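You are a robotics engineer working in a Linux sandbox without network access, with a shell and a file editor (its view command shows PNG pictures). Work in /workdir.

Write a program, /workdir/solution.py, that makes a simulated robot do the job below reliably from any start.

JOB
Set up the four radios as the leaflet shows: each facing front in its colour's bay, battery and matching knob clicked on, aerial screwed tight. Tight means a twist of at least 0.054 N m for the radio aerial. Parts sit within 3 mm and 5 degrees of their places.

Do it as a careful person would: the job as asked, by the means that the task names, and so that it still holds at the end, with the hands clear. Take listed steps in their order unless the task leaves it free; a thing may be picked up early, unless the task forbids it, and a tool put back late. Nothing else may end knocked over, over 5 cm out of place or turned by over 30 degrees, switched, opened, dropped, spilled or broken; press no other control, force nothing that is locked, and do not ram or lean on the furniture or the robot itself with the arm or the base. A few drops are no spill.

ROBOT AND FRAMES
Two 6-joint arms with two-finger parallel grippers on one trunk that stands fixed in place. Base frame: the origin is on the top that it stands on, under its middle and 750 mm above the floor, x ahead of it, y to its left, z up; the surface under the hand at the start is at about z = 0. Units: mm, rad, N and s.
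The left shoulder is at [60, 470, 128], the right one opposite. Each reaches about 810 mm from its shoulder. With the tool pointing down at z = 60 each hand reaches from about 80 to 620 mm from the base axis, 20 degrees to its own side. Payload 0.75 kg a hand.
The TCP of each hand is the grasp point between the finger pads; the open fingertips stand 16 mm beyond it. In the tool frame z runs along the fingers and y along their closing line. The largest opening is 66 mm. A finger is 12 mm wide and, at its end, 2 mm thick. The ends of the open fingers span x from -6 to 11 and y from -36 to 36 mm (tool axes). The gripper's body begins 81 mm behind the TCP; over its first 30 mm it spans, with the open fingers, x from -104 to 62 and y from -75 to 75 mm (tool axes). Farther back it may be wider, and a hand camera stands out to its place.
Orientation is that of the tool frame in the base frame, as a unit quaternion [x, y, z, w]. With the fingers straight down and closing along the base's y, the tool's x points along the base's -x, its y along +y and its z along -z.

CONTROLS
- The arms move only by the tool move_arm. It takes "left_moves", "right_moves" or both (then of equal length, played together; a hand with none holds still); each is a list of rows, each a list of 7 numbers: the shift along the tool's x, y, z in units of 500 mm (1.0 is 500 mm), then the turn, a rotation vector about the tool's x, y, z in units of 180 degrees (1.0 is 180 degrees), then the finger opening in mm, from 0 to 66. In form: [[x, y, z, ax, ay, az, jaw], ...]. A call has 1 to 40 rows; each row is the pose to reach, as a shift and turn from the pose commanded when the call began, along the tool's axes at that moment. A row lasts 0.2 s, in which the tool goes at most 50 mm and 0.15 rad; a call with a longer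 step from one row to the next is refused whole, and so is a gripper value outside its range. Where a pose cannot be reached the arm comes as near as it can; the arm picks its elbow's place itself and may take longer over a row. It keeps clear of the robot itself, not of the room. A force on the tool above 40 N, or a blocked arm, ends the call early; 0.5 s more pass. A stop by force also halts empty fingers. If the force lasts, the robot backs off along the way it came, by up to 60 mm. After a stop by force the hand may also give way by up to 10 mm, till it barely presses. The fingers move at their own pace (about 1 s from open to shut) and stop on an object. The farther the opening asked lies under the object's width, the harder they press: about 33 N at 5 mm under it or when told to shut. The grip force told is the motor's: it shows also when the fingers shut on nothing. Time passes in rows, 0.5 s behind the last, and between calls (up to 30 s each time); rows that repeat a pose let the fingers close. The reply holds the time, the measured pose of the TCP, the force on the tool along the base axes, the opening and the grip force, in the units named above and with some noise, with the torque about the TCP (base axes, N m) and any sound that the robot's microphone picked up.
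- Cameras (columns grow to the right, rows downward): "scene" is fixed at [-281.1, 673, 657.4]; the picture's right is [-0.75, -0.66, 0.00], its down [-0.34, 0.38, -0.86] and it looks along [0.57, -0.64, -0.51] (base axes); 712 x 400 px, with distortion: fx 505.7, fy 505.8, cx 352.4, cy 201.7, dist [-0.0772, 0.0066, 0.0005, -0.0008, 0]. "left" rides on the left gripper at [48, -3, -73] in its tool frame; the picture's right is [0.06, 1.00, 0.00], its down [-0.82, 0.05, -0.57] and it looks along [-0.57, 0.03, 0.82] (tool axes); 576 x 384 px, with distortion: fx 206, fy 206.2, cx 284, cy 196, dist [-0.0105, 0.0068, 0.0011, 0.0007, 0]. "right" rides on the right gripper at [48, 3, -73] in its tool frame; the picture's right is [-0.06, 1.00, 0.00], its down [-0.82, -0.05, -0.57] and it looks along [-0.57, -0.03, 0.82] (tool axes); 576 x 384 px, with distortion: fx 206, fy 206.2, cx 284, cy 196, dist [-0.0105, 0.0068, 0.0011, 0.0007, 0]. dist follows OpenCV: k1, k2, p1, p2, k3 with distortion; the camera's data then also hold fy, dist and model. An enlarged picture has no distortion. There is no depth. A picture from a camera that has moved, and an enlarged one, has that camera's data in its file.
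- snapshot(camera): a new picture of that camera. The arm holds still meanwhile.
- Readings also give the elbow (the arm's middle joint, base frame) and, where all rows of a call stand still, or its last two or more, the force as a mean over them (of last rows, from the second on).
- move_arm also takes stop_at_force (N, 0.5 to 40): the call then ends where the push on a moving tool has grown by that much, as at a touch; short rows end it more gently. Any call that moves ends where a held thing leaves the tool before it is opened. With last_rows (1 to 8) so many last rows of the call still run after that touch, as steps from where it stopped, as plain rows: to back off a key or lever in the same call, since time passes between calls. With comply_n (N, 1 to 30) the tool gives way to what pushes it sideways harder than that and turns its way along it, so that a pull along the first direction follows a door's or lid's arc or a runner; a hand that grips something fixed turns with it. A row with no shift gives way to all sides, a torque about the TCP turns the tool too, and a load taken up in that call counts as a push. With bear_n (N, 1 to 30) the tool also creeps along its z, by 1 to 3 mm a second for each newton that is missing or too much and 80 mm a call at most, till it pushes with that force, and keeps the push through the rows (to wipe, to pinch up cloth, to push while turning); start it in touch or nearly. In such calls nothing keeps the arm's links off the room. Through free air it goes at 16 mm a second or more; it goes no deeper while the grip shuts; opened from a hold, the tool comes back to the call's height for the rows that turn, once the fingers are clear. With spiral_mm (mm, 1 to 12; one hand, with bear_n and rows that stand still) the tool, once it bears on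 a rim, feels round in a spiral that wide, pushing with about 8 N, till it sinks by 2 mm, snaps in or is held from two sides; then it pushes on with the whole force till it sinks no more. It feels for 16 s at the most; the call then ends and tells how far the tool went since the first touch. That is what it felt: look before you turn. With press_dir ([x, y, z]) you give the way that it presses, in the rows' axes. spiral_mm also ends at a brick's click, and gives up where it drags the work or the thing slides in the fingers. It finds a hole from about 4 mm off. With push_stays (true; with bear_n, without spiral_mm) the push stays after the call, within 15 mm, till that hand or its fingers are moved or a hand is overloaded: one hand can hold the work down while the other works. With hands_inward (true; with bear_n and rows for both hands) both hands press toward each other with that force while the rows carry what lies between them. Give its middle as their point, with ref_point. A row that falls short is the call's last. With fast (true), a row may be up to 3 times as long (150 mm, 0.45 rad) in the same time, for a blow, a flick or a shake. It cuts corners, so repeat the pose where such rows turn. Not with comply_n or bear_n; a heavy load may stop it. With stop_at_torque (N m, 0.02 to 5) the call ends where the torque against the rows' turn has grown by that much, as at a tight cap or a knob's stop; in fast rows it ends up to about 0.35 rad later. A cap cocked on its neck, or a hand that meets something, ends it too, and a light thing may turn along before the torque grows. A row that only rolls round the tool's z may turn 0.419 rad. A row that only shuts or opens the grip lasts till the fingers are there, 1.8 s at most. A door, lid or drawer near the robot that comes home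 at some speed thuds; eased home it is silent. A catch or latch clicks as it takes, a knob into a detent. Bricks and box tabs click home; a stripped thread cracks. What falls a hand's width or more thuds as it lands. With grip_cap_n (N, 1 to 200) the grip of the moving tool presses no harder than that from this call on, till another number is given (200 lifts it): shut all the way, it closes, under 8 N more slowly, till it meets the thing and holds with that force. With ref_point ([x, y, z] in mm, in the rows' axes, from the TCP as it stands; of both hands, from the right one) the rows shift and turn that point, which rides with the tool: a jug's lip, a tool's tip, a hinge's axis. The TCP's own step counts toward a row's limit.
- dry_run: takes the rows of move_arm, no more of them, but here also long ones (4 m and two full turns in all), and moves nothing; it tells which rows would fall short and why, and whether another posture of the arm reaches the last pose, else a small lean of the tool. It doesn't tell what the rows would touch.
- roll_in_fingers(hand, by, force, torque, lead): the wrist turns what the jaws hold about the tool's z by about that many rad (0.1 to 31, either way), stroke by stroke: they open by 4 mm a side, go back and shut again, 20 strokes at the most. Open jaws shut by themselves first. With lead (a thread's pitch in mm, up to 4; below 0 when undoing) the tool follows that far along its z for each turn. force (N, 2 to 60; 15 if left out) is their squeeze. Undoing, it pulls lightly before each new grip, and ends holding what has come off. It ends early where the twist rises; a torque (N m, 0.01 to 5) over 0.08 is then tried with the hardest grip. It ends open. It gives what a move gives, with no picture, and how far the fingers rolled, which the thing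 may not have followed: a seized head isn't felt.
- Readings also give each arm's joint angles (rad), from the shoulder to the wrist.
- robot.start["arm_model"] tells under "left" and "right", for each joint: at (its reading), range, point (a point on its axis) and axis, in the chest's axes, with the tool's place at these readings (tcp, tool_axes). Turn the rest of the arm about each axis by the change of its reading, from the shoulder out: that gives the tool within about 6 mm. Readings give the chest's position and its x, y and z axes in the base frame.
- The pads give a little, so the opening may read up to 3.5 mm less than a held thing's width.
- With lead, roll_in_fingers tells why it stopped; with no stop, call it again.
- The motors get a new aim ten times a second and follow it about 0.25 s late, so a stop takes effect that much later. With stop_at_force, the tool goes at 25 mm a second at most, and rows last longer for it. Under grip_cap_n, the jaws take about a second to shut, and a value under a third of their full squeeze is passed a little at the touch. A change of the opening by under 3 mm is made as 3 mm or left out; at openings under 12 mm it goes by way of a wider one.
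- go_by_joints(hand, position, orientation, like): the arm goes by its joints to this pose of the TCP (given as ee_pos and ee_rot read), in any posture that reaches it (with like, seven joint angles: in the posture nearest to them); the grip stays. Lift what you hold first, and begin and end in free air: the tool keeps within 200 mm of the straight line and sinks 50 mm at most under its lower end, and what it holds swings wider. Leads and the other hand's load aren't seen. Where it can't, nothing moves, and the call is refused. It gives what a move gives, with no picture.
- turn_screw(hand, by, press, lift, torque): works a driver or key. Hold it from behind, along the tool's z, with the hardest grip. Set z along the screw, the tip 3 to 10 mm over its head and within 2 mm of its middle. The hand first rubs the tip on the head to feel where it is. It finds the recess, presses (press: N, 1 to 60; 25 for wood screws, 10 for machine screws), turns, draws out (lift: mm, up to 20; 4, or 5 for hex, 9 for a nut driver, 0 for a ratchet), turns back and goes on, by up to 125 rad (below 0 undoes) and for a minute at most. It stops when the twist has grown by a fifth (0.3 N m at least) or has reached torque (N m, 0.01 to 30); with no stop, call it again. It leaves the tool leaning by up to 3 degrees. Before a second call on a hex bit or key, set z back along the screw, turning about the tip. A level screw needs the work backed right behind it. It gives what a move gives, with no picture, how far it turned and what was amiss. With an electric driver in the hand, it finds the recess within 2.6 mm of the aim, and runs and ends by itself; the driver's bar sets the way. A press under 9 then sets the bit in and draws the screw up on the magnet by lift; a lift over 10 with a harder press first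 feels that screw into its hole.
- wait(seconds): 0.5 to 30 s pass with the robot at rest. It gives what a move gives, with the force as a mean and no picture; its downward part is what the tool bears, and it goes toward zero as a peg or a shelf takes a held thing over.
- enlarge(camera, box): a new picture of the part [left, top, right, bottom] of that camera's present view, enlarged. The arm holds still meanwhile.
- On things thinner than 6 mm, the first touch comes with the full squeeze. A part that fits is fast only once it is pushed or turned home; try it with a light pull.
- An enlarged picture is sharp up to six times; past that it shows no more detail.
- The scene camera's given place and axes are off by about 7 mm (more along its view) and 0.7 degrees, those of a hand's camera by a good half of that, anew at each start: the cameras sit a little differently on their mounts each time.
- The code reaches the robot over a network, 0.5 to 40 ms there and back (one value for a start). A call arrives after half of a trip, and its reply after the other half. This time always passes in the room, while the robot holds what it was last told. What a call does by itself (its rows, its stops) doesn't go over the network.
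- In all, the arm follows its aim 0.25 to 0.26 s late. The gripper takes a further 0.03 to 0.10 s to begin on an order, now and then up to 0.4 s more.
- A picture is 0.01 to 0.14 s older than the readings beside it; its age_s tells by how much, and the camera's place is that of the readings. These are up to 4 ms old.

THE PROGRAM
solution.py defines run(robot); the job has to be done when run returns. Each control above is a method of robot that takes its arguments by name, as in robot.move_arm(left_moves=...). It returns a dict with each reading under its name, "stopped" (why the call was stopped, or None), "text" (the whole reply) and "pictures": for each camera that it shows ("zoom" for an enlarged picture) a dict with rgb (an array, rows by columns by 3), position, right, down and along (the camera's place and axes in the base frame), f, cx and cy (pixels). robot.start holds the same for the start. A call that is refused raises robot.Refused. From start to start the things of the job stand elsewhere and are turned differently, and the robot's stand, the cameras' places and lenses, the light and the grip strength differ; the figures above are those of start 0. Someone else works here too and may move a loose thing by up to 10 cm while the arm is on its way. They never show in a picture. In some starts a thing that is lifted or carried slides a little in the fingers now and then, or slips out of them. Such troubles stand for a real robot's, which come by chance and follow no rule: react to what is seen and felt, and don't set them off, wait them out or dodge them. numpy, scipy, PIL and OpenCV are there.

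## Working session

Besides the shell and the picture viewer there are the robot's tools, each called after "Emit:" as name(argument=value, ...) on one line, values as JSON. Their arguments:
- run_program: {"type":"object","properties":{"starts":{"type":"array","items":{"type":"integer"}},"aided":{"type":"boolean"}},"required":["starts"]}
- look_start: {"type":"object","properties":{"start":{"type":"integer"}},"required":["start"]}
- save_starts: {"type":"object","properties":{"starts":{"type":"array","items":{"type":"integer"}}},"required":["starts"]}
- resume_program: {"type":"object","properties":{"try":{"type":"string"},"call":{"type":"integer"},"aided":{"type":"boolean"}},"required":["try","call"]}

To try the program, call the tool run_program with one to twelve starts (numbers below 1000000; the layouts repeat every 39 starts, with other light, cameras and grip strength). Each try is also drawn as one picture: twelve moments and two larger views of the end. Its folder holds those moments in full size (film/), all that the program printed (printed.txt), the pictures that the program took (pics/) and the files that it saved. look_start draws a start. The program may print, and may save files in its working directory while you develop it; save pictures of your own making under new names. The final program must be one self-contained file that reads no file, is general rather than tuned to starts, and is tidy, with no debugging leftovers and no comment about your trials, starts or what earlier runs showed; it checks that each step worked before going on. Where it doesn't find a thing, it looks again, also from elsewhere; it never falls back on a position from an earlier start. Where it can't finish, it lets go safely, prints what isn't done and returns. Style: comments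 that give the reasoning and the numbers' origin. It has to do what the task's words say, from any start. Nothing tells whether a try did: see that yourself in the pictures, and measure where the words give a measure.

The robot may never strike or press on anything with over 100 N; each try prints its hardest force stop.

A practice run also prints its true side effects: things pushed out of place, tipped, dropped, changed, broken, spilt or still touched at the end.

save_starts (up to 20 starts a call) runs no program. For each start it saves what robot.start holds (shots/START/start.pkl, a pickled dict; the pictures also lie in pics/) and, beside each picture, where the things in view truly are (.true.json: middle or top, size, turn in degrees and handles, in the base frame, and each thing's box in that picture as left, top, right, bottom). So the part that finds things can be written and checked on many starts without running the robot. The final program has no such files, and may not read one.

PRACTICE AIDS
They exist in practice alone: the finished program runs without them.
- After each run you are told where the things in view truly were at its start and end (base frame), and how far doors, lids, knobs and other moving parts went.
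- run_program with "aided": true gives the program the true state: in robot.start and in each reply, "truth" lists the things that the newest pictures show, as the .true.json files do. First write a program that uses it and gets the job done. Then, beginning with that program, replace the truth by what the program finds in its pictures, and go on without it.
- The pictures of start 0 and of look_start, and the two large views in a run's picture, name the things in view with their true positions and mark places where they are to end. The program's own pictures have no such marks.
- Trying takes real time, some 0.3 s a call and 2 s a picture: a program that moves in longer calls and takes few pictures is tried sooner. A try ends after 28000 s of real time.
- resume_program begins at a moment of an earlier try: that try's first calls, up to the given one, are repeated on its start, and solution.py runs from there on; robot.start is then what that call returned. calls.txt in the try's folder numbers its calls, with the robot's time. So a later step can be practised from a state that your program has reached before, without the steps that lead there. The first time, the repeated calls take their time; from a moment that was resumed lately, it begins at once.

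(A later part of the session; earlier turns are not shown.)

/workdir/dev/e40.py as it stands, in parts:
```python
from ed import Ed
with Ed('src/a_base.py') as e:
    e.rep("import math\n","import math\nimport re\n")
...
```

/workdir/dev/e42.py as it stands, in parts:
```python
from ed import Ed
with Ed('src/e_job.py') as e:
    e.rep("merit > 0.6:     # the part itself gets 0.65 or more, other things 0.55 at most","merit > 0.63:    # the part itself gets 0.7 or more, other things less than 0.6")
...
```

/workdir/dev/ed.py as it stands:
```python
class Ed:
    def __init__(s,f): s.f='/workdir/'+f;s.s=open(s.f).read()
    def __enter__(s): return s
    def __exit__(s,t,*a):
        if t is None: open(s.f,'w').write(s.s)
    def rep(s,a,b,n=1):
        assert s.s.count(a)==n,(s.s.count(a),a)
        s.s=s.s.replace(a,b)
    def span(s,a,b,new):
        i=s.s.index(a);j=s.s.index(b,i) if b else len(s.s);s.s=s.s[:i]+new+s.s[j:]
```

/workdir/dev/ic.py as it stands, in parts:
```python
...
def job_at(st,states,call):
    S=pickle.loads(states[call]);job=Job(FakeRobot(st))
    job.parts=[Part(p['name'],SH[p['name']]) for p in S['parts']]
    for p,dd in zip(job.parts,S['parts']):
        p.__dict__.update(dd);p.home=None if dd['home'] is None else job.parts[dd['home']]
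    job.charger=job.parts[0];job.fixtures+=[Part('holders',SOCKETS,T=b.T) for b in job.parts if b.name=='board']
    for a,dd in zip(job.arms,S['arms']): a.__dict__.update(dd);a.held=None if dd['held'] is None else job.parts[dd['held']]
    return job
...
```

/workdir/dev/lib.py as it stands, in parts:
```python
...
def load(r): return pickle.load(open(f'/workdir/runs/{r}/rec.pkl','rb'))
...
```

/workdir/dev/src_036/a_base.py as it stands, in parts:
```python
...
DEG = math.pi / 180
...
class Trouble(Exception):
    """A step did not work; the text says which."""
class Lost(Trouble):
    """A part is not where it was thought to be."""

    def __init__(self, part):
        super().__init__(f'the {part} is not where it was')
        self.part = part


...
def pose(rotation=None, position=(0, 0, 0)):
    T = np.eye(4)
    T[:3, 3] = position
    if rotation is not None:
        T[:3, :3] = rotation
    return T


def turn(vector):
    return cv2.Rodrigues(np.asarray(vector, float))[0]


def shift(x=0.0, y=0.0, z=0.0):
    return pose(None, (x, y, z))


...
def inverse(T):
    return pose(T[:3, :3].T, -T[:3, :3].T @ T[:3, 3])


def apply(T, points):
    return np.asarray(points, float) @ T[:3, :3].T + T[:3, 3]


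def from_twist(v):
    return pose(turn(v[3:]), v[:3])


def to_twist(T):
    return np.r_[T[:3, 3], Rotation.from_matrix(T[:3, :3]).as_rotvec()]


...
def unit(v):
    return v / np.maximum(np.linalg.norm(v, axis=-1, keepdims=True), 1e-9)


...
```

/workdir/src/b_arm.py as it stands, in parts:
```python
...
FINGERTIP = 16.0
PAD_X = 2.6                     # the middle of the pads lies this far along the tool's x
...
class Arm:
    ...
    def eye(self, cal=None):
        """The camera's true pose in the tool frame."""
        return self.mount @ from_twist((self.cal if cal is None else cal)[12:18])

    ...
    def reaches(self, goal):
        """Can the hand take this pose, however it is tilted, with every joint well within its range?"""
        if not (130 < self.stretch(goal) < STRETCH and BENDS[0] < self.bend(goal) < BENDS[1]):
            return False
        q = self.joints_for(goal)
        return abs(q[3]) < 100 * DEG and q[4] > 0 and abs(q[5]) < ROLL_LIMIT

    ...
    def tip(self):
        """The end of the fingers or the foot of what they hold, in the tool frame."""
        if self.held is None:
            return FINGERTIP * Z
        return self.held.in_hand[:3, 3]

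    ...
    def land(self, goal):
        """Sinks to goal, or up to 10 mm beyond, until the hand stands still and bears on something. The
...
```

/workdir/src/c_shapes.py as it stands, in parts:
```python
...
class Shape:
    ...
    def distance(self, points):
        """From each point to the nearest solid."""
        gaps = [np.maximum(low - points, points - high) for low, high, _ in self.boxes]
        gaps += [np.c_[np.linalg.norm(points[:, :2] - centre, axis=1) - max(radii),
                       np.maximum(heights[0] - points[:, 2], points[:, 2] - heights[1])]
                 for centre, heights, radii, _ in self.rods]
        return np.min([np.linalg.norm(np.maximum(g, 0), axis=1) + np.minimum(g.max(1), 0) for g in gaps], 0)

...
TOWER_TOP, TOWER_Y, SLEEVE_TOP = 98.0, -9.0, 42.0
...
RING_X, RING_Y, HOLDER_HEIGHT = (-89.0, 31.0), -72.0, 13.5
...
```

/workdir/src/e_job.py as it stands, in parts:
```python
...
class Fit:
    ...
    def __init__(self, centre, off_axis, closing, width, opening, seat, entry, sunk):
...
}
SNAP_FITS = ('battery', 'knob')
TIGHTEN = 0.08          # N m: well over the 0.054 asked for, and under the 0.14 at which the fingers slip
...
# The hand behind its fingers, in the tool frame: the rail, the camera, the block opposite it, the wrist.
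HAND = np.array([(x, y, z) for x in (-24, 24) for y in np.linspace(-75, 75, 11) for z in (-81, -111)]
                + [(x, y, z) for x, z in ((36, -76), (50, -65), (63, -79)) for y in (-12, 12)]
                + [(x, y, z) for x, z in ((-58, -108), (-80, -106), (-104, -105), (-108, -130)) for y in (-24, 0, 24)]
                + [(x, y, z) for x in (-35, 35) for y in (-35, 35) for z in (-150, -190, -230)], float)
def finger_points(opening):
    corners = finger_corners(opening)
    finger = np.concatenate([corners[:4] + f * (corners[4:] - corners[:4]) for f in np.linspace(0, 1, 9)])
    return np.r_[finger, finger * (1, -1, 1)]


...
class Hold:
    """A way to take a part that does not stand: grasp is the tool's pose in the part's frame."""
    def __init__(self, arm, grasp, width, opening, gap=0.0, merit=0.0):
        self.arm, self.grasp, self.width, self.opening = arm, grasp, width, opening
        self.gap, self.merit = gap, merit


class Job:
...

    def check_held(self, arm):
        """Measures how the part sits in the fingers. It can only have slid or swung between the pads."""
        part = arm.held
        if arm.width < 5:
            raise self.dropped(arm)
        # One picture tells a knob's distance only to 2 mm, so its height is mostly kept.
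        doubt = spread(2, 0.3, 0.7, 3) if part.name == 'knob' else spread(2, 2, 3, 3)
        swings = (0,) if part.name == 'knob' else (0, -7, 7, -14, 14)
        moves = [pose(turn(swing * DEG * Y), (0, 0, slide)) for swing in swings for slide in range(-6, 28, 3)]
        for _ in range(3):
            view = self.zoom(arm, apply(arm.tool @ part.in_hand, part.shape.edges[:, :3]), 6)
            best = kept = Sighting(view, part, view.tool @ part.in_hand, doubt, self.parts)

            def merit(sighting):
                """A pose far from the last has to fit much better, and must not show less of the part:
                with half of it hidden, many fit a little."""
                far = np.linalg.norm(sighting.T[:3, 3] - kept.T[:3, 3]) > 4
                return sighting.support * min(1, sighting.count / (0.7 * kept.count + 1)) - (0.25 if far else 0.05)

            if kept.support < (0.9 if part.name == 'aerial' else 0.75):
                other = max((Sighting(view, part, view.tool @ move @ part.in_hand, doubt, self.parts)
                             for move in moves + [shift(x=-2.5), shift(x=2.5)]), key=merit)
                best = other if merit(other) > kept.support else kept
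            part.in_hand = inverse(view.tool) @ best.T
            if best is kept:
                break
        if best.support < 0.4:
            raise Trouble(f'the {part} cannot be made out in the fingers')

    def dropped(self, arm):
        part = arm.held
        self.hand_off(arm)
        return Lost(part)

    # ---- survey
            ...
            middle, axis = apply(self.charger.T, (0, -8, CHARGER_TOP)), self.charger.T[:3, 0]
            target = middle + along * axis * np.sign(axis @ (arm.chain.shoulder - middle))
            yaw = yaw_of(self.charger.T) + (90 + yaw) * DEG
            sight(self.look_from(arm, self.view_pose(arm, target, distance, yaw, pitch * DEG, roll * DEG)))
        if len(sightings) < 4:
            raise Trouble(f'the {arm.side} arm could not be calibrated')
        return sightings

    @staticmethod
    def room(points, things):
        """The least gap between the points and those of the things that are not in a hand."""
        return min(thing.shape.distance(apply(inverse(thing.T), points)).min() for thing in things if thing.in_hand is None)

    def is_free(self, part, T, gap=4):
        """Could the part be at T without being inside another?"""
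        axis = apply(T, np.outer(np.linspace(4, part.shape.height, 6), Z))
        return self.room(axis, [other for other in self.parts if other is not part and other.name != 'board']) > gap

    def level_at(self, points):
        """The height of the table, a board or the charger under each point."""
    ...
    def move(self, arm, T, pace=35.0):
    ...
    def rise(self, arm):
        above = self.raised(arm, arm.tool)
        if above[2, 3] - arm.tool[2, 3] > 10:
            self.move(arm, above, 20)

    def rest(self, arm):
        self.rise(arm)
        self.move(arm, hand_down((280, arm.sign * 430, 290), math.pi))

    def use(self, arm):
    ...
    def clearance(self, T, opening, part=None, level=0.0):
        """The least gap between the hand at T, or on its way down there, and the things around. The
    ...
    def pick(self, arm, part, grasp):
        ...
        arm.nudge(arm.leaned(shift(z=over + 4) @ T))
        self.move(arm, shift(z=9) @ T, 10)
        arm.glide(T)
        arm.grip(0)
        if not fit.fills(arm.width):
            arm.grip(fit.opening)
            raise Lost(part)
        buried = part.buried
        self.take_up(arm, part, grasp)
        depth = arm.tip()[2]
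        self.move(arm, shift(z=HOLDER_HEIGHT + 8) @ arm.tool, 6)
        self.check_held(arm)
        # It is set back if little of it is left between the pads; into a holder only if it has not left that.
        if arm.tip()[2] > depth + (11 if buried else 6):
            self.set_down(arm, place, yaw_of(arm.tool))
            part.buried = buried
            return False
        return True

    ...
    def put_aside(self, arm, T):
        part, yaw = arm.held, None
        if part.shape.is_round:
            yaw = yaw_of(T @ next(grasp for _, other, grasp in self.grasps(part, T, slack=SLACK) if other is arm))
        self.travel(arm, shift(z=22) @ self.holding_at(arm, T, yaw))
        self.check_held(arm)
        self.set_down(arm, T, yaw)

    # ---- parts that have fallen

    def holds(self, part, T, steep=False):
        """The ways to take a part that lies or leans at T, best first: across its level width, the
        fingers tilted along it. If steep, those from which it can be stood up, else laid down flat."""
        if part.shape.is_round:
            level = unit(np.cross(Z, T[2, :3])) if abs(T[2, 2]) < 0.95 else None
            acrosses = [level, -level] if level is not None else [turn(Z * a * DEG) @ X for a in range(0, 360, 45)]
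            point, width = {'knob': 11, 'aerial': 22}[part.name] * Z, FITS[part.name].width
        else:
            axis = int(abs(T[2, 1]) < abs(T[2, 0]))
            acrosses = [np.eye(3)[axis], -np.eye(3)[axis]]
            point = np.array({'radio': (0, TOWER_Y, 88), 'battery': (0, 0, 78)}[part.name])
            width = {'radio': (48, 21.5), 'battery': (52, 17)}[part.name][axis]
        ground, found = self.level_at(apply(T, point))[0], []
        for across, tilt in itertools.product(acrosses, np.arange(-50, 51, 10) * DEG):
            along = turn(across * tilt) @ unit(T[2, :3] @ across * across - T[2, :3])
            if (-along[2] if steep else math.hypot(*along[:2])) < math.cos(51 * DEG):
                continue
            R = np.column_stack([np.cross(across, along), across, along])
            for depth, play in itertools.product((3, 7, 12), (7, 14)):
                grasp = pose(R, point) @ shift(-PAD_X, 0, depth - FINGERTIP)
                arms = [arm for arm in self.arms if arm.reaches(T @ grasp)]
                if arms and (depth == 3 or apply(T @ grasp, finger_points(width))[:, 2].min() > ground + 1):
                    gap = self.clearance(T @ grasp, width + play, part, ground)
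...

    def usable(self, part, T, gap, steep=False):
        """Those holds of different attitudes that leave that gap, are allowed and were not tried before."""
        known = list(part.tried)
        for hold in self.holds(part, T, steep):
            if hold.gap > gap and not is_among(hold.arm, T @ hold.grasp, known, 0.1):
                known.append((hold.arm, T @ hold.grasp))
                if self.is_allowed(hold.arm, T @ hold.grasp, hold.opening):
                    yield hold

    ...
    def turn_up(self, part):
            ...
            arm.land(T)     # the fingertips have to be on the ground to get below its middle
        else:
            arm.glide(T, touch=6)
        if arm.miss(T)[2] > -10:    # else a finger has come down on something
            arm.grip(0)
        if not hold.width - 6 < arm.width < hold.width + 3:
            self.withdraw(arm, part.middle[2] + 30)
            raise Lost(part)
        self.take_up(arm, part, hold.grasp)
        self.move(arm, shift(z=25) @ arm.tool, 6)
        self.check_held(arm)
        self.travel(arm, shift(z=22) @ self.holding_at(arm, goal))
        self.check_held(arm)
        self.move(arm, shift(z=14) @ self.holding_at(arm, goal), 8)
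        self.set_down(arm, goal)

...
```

View /workdir/pics/a.png

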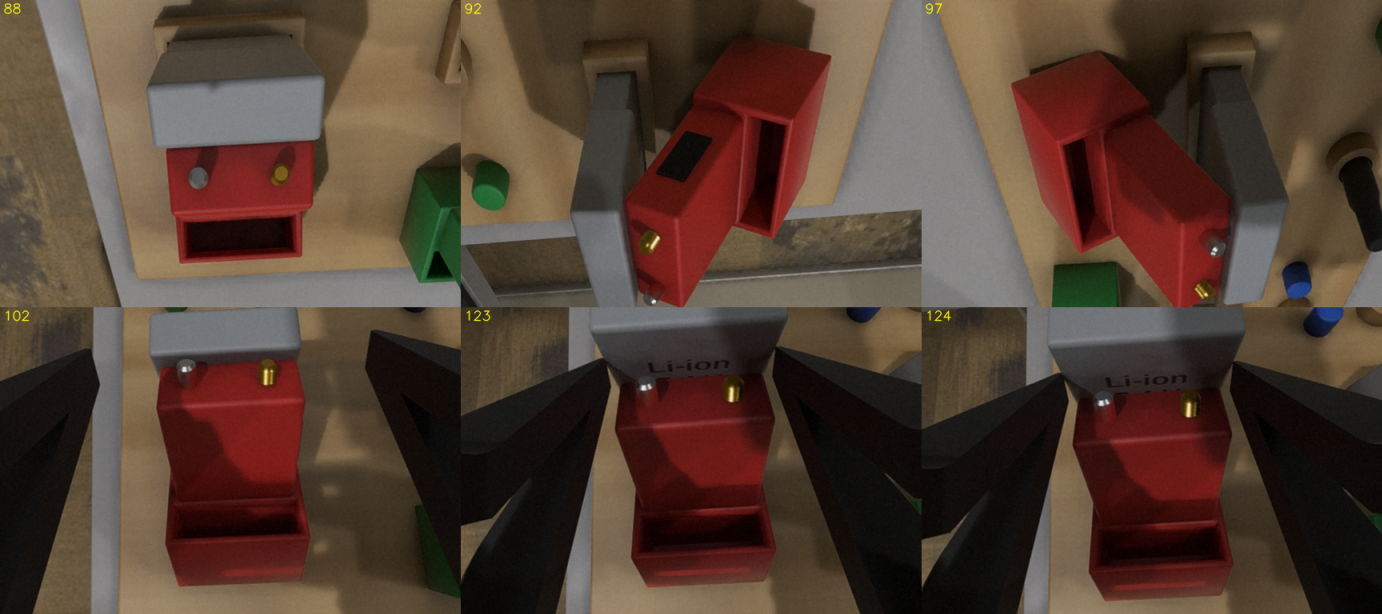

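```bash
cd /workdir/dev; cp -r ../src src_044; python - <<'EOF'
from ed import Ed
with Ed('src/a_base.py') as e:
    e.rep('''    def __init__(self, part):
        super().__init__(f'the {part} is not where it was')
''','''    def __init__(self, part, where='where it was'):
        super().__init__(f'the {part} is not {where}')
''')
with Ed('src/e_job.py') as e:
    e.rep("for x in (-24, 24) for y in np.linspace(-75, 75, 11)","for x in (-24, 0, 24) for y in np.linspace(-75, 75, 11)")
    e.rep('''    def check_held(self, arm):
''','''    def check_held(self, arm, least=0.4):
''')
    e.rep('''        if best.support < 0.4:
            raise Trouble(f'the {part} cannot be made out in the fingers')
''','''        if best.support < least:
            raise Lost(part, 'to be made out in the fingers')
''')
    e.rep('''        return Lost(part)
''','''        return Lost(part, 'in the fingers any more')
''')
    e.rep('''        self.take_up(arm, part, grasp)
        depth = arm.tip()[2]
        self.move(arm, shift(z=HOLDER_HEIGHT + 8) @ arm.tool, 6)
        self.check_held(arm)
''','''        depth = apply(inverse(arm.tool), part.T[:3, 3])[2]
        self.take_up(arm, part, grasp)
''')
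    e.span('''    @staticmethod
    def take_up(''','''    @staticmethod
    def hand_off''','''    def take_up(self, arm, part, grasp):
        """Lifts what the fingers have gripped, high enough to clear a holder, and makes sure that it is the
        part. The pads centre that between them and square it up, but leave it free along their faces."""
        start = arm.tool
        off = to_twist(inverse(start) @ part.T @ grasp) * (1, 0, 1, 0, 1, 0)
        arm.held, part.in_hand, part.buried = part, from_twist(off) @ inverse(grasp), 0.0
        self.move(arm, shift(z=HOLDER_HEIGHT + 9) @ start, 6)
        try:
            self.check_held(arm)
        except Lost:
            if arm.held is not None:
                arm.land(start)
                self.hand_off(arm)
            raise
        part.tried.clear()

''')
    e.rep('''        self.take_up(arm, part, hold.grasp)
        self.move(arm, shift(z=25) @ arm.tool, 6)
        self.check_held(arm)
''','''        self.take_up(arm, part, hold.grasp)
''')
    e.rep('''            self.rise(arm)
            self.check_held(arm)
''','''            self.rise(arm)
            self.check_held(arm, least=0)
''')
    e.span('''        if part.shape.is_round:
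            level = unit(np.cross(Z, T[2, :3]))''','''    def usable(''','''        if part.shape.is_round:
            level = unit(np.cross(Z, T[2, :3])) if abs(T[2, 2]) < 0.95 else None
            acrosses = [level, -level] if level is not None else [turn(Z * a * DEG) @ X for a in range(0, 360, 45)]
            places = GRIPS[part.name]
        else:
            axis = int(abs(T[2, 1]) < abs(T[2, 0]))
            acrosses, places = [np.eye(3)[axis], -np.eye(3)[axis]], GRIPS[part.name][axis]
        loose, found = [other for other in self.parts if other.tint and other is not part], []
        for across, tilt in itertools.product(acrosses, np.arange(-50, 51, 10) * DEG):
            along = turn(across * tilt) @ unit(T[2, :3] @ across * across - T[2, :3])
            if (-along[2] if steep else math.hypot(*along[:2])) < math.cos(51 * DEG):
                continue
            for (rank, (point, width)), depth in itertools.product(enumerate(places), (3, 7, 12)):
                grasp = pose(np.column_stack([np.cross(across, along), across, along]), point)
                grasp = grasp @ shift(-PAD_X, 0, depth - FINGERTIP)
                arms = [arm for arm in self.arms if arm.reaches(T @ grasp)]
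                shut, ground = apply(T @ grasp, finger_points(width)), self.level_at(apply(T, point))[0]
                if not arms or (depth > 3 and shut[:, 2].min() < ground + 1):
                    continue
                # The fingers must not shut on a neighbour, nor the hand come down on the part itself.
                if self.room(shut, loose) < 3 or part.shape.distance(apply(grasp, HAND)).min() < 10:
                    continue
                for opening in (width + 7, min(width + 14, 66)):
                    gap = self.clearance(T @ grasp, opening, part, ground)
                    # With the camera on the upper side, the part is seen better.
                    merit = min(gap, 10) + 0.25 * (depth + opening - width) + (T @ grasp)[2, 0] - 2 * rank
                    found += [Hold(arm, grasp, width, opening, gap, merit) for arm in arms]
        return sorted(found, key=lambda hold: -hold.merit)

''')
    e.rep('''SNAP_FITS = (''','''# Where a part that does not stand may be taken, best first, and its width there: a flat one across x or across y.
GRIPS = {
    'radio': ([((0, TOWER_Y, 88), 48), ((0, 0, 28), 56)], [((0, TOWER_Y, 88), 21.5)]),
    'battery': ([((0, 0, 78), 52), ((0, 0, 48), 52)], [((0, 0, 78), 17), ((0, 0, 48), 17)]),
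    'knob': [((0, 0, 11), 16.5)],
    'aerial': [((0, 0, 22), 14)],
}
SNAP_FITS = (''')
    e.rep('''        return min(thing.shape.distance(apply(inverse(thing.T), points)).min() for thing in things if thing.in_hand is None)
''','''        return min((thing.shape.distance(apply(inverse(thing.T), points)).min()
                    for thing in things if thing.in_hand is None), default=math.inf)
''')
EOF
grep -n "def pick" -A32 ../src/e_job.py; python - <<'EOF'
from ic import *
import time
st,states=pickle.load(open('/workdir/runs/044_start92/states.pkl','rb'))
job=job_at(st,states,99);part=[p for p in job.parts if str(p)=='red radio'][0]
for steep in (True,False):
    t=time.time();H=job.holds(part,part.T,steep);print(steep,len(H),time.time()-t)
    for h in H[:8]: print('  ',h.arm.side,'gap %.1f merit %.1f'%(h.gap,h.merit),h.width,h.opening,(part.T@h.grasp)[:3,2],(part.T@h.grasp)[:3,3],'%.2f'%(part.T@h.grasp)[2,0])
EOF
```

```text
488:    def pick(self, arm, part, grasp):
489-        """Takes the part a little way up. False if it slid in the fingers and was set back."""
490-        fit = FITS[part.name]
491-        over = part.shape.height - (fit.centre[2] - FINGERTIP)      # lifts the fingertips to its top
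492-        part.tried.append((arm, part.T @ grasp))
493-        self.approach(arm, part, shift(z=over + 22) @ part.T @ grasp, fit.opening)
494-        if not self.check_standing(arm, part):
495-            raise Lost(part)
496-        arm.grip(fit.opening)
497-        place = self.levelled(part.T)
498-        T = place @ grasp
499-        self.move(arm, shift(z=over + 8) @ T, 10)
500-        arm.nudge(arm.leaned(shift(z=over + 4) @ T))
501-        self.move(arm, shift(z=9) @ T, 10)
502-        arm.glide(T)
503-        arm.grip(0)
504-        if not fit.fills(arm.width):
505-            arm.grip(fit.opening)
506-            raise Lost(part)
507-        buried = part.buried
508-        depth = apply(inverse(arm.tool), part.T[:3, 3])[2]
509-        self.take_up(arm, part, grasp)
510-        # It is set back if little of it is left between the pads; into a holder only if it has not left that.
511-        if arm.tip()[2] > depth + (11 if buried else 6):
512-            self.set_down(arm, place, yaw_of(arm.tool))
513-            part.buried = buried
514-            return False
515-        return True
516-
517-    @staticmethod
518-    def levelled(T):
519-        return upright(*T[:3, 3], yaw_of(T))
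520-
True 40 0.4200630187988281
   right gap 12.3 merit 13.8 56 66 [-0.34  0.01 -0.94] [ 350.7  -369.41   47.62] 0.34
   right gap 17.5 merit 13.7 56 66 [ 0.17 -0.   -0.98] [ 343.63 -369.28   48.23] 0.17
   right gap 22.0 merit 13.7 56 66 [-0.17  0.01 -0.98] [ 350.14 -369.4    48.23] 0.17
   right gap 28.3 merit 13.5 56 66 [ 0.  0. -1.] [ 344.29 -369.29   48.75] 0.00
   right gap 29.6 merit 13.3 56 66 [-0.17  0.01 -0.98] [ 345.02 -369.31   49.14] -0.17
   right gap 12.3 merit 13.1 56 63 [-0.34  0.01 -0.94] [ 350.7  -369.41   47.62] 0.34
   right gap 17.1 merit 12.9 56 63 [ 0.17 -0.   -0.98] [ 343.63 -369.28   48.23] 0.17
   right gap 22.0 merit 12.9 56 63 [-0.17  0.01 -0.98] [ 350.14 -369.4    48.23] 0.17
False 24 0.22550177574157715
   right gap 12.3 merit 13.8 56 66 [-0.34  0.01 -0.94] [ 350.7  -369.41   47.62] 0.34
   right gap 12.3 merit 13.1 56 63 [-0.34  0.01 -0.94] [ 350.7  -369.41   47.62] 0.34
   right gap 13.2 merit 12.6 56 66 [-0.34  0.01 -0.94] [ 352.41 -369.45   52.31] 0.34
   right gap 13.2 merit 11.8 56 63 [-0.34  0.01 -0.94] [ 352.41 -369.45   52.31] 0.34
   right gap 13.8 merit 11.6 56 66 [-0.34  0.01 -0.94] [ 353.78 -369.48   56.07] 0.34
   right gap 13.8 merit 10.8 56 63 [-0.34  0.01 -0.94] [ 353.78 -369.48   56.07] 0.34
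   right gap -12.3 merit -8.3 56 66 [-0.5   0.01 -0.87] [ 351.14 -369.42   46.91] 0.50
   right gap -12.3 merit -9.0 56 63 [-0.5   0.01 -0.87] [ 351.14 -369.42   46.91] 0.50
```

```bash
cd /workdir; ls; ls dev runs | head -120; wc -l src/*; cat dev/build.sh; cat dev/hook.py
```

```text
__pycache__
dev
pics
runs
shots
solution.py
src
start0
dev:
an4.py
as.py
build.sh
cal0.py
cal1.py
cal10.py
cal11.py
cal2.py
cal3.py
cal4.py
cal5.py
cal6.py
cal7.py
cal8.py
cal9.py
calx.pkl
cam_true.pkl
cl.py
e1.py
e2.py
e3.py
e4.py
e40.py
e41.py
e42.py
e5.py
e6.py
ed.py
es.py
events.py
explib.py
fs.py
fx.py
geo.pkl
ha.py
ha2.py
hook.py
hs.py
ic.py
it.py
it2.py
it3.py
kin.py
kn.py
lc.py
lib.py
ly1.py
ly2.py
ly3.py
ly4.py
mont.py
pics
ps.py
pv.py
replay.py
rs.py
sc1.py
sc2.py
sc3.py
sc4.py
sc5.py
show.py
src_027
src_036
src_044
sum.sh
sv.py
t1.py
t10.py
t11.py
t2.py
t3.py
t4.py
t5.py
t6.py
t7.py
t8.py
t9.py
tr.py
v1.py
vis.py
x1.py
x10.py
x11.py
x12.py
x13.py
x14.py
x15.py
x16.py
x2.py
x3.py
x4.py
x5.py
x6.py
x7.py
x8.py
x9.py

runs:
024_start2
025_start10
025_start4
025_start5
025_start6
025_start7
025_start8
026_start10
026_start11
026_start5
026_start7
026_start8
026_start9
027_start12
027_start13
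027_start14
027_start15
027_start16
027_start17
027_start18
   105 src/a_base.py
   327 src/b_arm.py
   184 src/c_shapes.py
   508 src/d_vision.py
   998 src/e_job.py
  2122 total
#!/bin/bash
cd /workdir; cat src/*.py "$@" > solution.py; python -m py_compile solution.py && wc -l solution.py

# ---- DEV HOOK
import sys, pickle as _pk, traceback as _tb
np.set_printoptions(suppress=True,linewidth=200,precision=1)
_LOG=open('log.txt','w')
def L(*a): _LOG.write(f'[{len(REC.log)}] '+' '.join(str(x) for x in a)+'\n');_LOG.flush()
class _Rec:
    def __init__(s,robot): s._r=robot;s.start=robot.start;s.Refused=robot.Refused;s.log=[]
    def __getattr__(s,n):
        f=getattr(s._r,n)
        def g(**k):
            STATES[len(s.log)]=_state()
            r=f(**k);s.log.append((n,k,r))
            odd=[l for l in r.get('text','').split('\n') if n not in('snapshot','enlarge','dry_run') and not l.startswith(('left_','right_','chest','time_s','left joints','right joints','stops so'))]
            if odd: L('  !!',n,odd)
            return r
        return g
SEEN={};NOTES=[];STATES={};JOB=None
def _state():
    if JOB is None: return None
    P=JOB.parts;ix=lambda p:P.index(p) if p in P else None
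    return _pk.dumps(dict(arms=[{k:(ix(v) if k=='held' else v) for k,v in a.__dict__.items() if k not in('robot','chain','reply','mount_misfit')} for a in JOB.arms],
      parts=[{k:(ix(v) if k=='home' else v) for k,v in p.__dict__.items() if k not in('shape','tried')} for p in P],active=None if JOB.active is None else JOB.arms.index(JOB.active)))
_SH=lambda n:globals()[n.upper()]
def restore(robot,run_name,call):
    global REC,JOB
    st,states=_pk.load(open(f'/workdir/runs/{run_name}/states.pkl','rb'));S=_pk.loads(states[call])
    REC=_Rec(robot);REC.start=st;REC.log=[('none',{},{})]*call;JOB=Job(REC);JOB.working=1
    JOB.parts=[Part(p['name'],_SH(p['name'])) for p in S['parts']]
    for p,d in zip(JOB.parts,S['parts']):
        p.__dict__.update(d);p.home=None if d['home'] is None else JOB.parts[d['home']]
    JOB.charger=JOB.parts[0];JOB.fixtures+=[Part('holders',SOCKETS,T=b.T) for b in JOB.parts if b.name=='board']
    for p in JOB.parts: p.is_done=p.is_done or (p.home is not None and 'is_done' not in S['parts'][0])
    for a,d in zip(JOB.arms,S['arms']):
        a.__dict__.update(d);a.held=None if d['held'] is None else JOB.parts[d['held']]
    JOB.active=None if S['active'] is None else JOB.arms[S['active']]
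    return JOB
def part_named(n): return [p for p in JOB.parts if str(p)==n][0]
def _save():
    _pk.dump((REC.start,REC.log,NOTES),open('rec.pkl','wb'));_pk.dump((REC.start,STATES),open('states.pkl','wb'))
def _tw(T): v=to_twist(T);return np.r_[v[:3],v[3:]/DEG]
def _wrap(cls,name,after):
    f=getattr(cls,name)
    def g(s,*a,**k):
        r=f(s,*a,**k);after(s,r,*a,**k);return r
    setattr(cls,name,g)
def _v(s,r,arm,pic): s.idx=len(REC.log)-1
_wrap(View,'__init__',_v)
def _s(s,r,view,part,guess,doubt,others=(),*a,**k):
    if hasattr(JOB,'working') and not sys._getframe(2).f_code.co_name=='<genexpr>':
        NOTES.append(dict(idx=view.idx,side=view.arm.side,cal=view.arm.cal.copy(),white=view.arm.white,q=view.q,width=view.width,name=part.name,colour=part.colour,buried=part.buried,T=s.T,guess=guess,doubt=doubt,support=s.support,held=part.in_hand is not None,
          others=[(o.name,o.colour,o.T.copy(),None if o.in_hand is None else o.in_hand.copy()) for o in others if o is not part]))
        L('    sight',len(NOTES)-1,part,'held' if part.in_hand is not None else '',f'sup {s.support:.2f} n {s.count}','d',_tw(inverse(view.tool@part.in_hand if part.in_hand is not None else part.T)@s.T) if part.T is not None else '')
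_wrap(Sighting,'__init__',_s)
_wrap(Arm,'glide',lambda s,r,goal,*a,**k:L('    glide',s.miss(goal)[:3],s.miss(goal)[3:]/DEG,s.force))
_wrap(Arm,'press',lambda s,r,d,*a,**k:L('     press',d,k,'tip',apply(s.tool,s.tip()),'F',s.force,'w',s.width,'t',s.reply['time_s']))
_wrap(Arm,'roll',lambda s,r,a,*b,**k:L('     roll',round(a,2),'->',round(r,2),'F',s.force,'Tq',s.reply[s.side+'_wrist_torque'][2],'w',s.width,'g',s.reply[s.side+'_grasp_force']) if a>0 else 0)
_push=Arm.push
def _p(s,g,*b):
    i=len(REC.log);_push(s,g,*b);F=np.array([r[s.side+'_wrist_force'] for _,_,r in REC.log[i:]])
    L('     push',s.miss(g)[:3],s.miss(g)[3:]/DEG,'steps',len(F),'Fmax %.0f lat %.0f'%(F[:,2].max(),np.hypot(F[:,0],F[:,1]).max()),'F',s.force,s.clicked)
Arm.push=_p
_wrap(Job,'pick',lambda s,r,arm,part,*a:L('  picked',r,arm.side,part,'w',arm.width,None if part.in_hand is None else part.in_hand[:3,3]))
_wrap(Job,'survey_board',lambda s,r,arm,*a:L('survey',arm.side,arm.cal[:6]/DEG,arm.cal[6:9],arm.cal[9:12]/DEG,arm.cal[12:15],[(str(p),p.T[:2,3],round(yaw_of(p.T)/DEG)) for p in s.parts]))
def _co(s,r,arm,part,carrier):
    if part.in_hand is not None: L('   rel',_tw(inverse(s.seat_of(part,carrier))@arm.tool@part.in_hand)[:5])
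_wrap(Job,'check_carrier',_co)
_wrap(Job,'centre_on',lambda s,r,arm,part:L('     centred',apply(inverse(arm.tool),apply(part.T,20*Z))))
_wrap(Job,'find',lambda s,r,part:L('  FOUND AGAIN',part,part.middle,'tilt %.0f yaw %.0f'%(tilt_of(part.T)/DEG,yaw_of(part.T)/DEG),'buried',part.buried))
_wrap(Job,'plan_turn',lambda s,r,part:L('  TURN',part,r[0].arm.side,'merit %.1f'%r[0].merit,'open',r[0].opening,'pick z',(part.T@r[0].grasp)[:3,2]*10,'x up %.2f'%(part.T@r[0].grasp)[2,0],'goal',r[1][:3,3],'tilt %.0f'%(tilt_of(r[1])/DEG),'z',(r[1]@r[0].grasp)[:3,2]*10))
_id=identify
def identify(*a):
    JOB.__dict__.pop('working',0);r=_id(*a);JOB.working=1;L('  IDENT',len(a[0]),'views merit %.2f'%r[0],*(() if r[1] is None else (apply(r[1],a[1].shape.middle),'tilt %.0f'%(tilt_of(r[1])/DEG))));return r
_ti=Trouble.__init__
def _tinit(s,*a): Exception.__init__(s,*a);L('  MISHAP',a[0],sys._getframe(1).f_code.co_name,sys._getframe(2).f_code.co_name)
Trouble.__init__=_tinit
_wrap(Arm,'land',lambda s,r,goal:L('     landed',s.miss(goal)[:3],s.miss(goal)[3:]/DEG,'F',s.force))
_wrap(Arm,'may_go',lambda s,r,goal,o:0 if r else L('     not allowed',goal[:3,3],goal[:3,2]*10))
_inst=Job.install
def _install(s,part,carrier,*a):
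    s.working=1;L('install',part,carrier);_inst(s,part,carrier,*a);L('  done',part,_tw(inverse(s.seat_of(part,carrier))@part.T))
Job.install=_install
def run(robot):
    global REC,JOB
    REC=_Rec(robot);JOB=Job(REC)
    try: JOB.run()
    except Exception: L(_tb.format_exc());print(_tb.format_exc().strip().split('\n')[-1])
    finally: _save()
def experiment(run_name,call):
    def deco(f):
        def run(robot):
            job=restore(robot,run_name,call)
            try: f(job,job.active)
            except Exception: L(_tb.format_exc());print(_tb.format_exc().strip().split('\n')[-1])
            finally: _save()
        globals()['run']=run
    return deco
_wrap(Job,'approach',lambda s,r,arm,part,T,o:L('    approach jaw',arm.jaw,'lift %.0f'%(arm.tool[2,3]-T[2,3])) if arm.jaw<66 or arm.tool[2,3]-T[2,3]>12 else 0)
```

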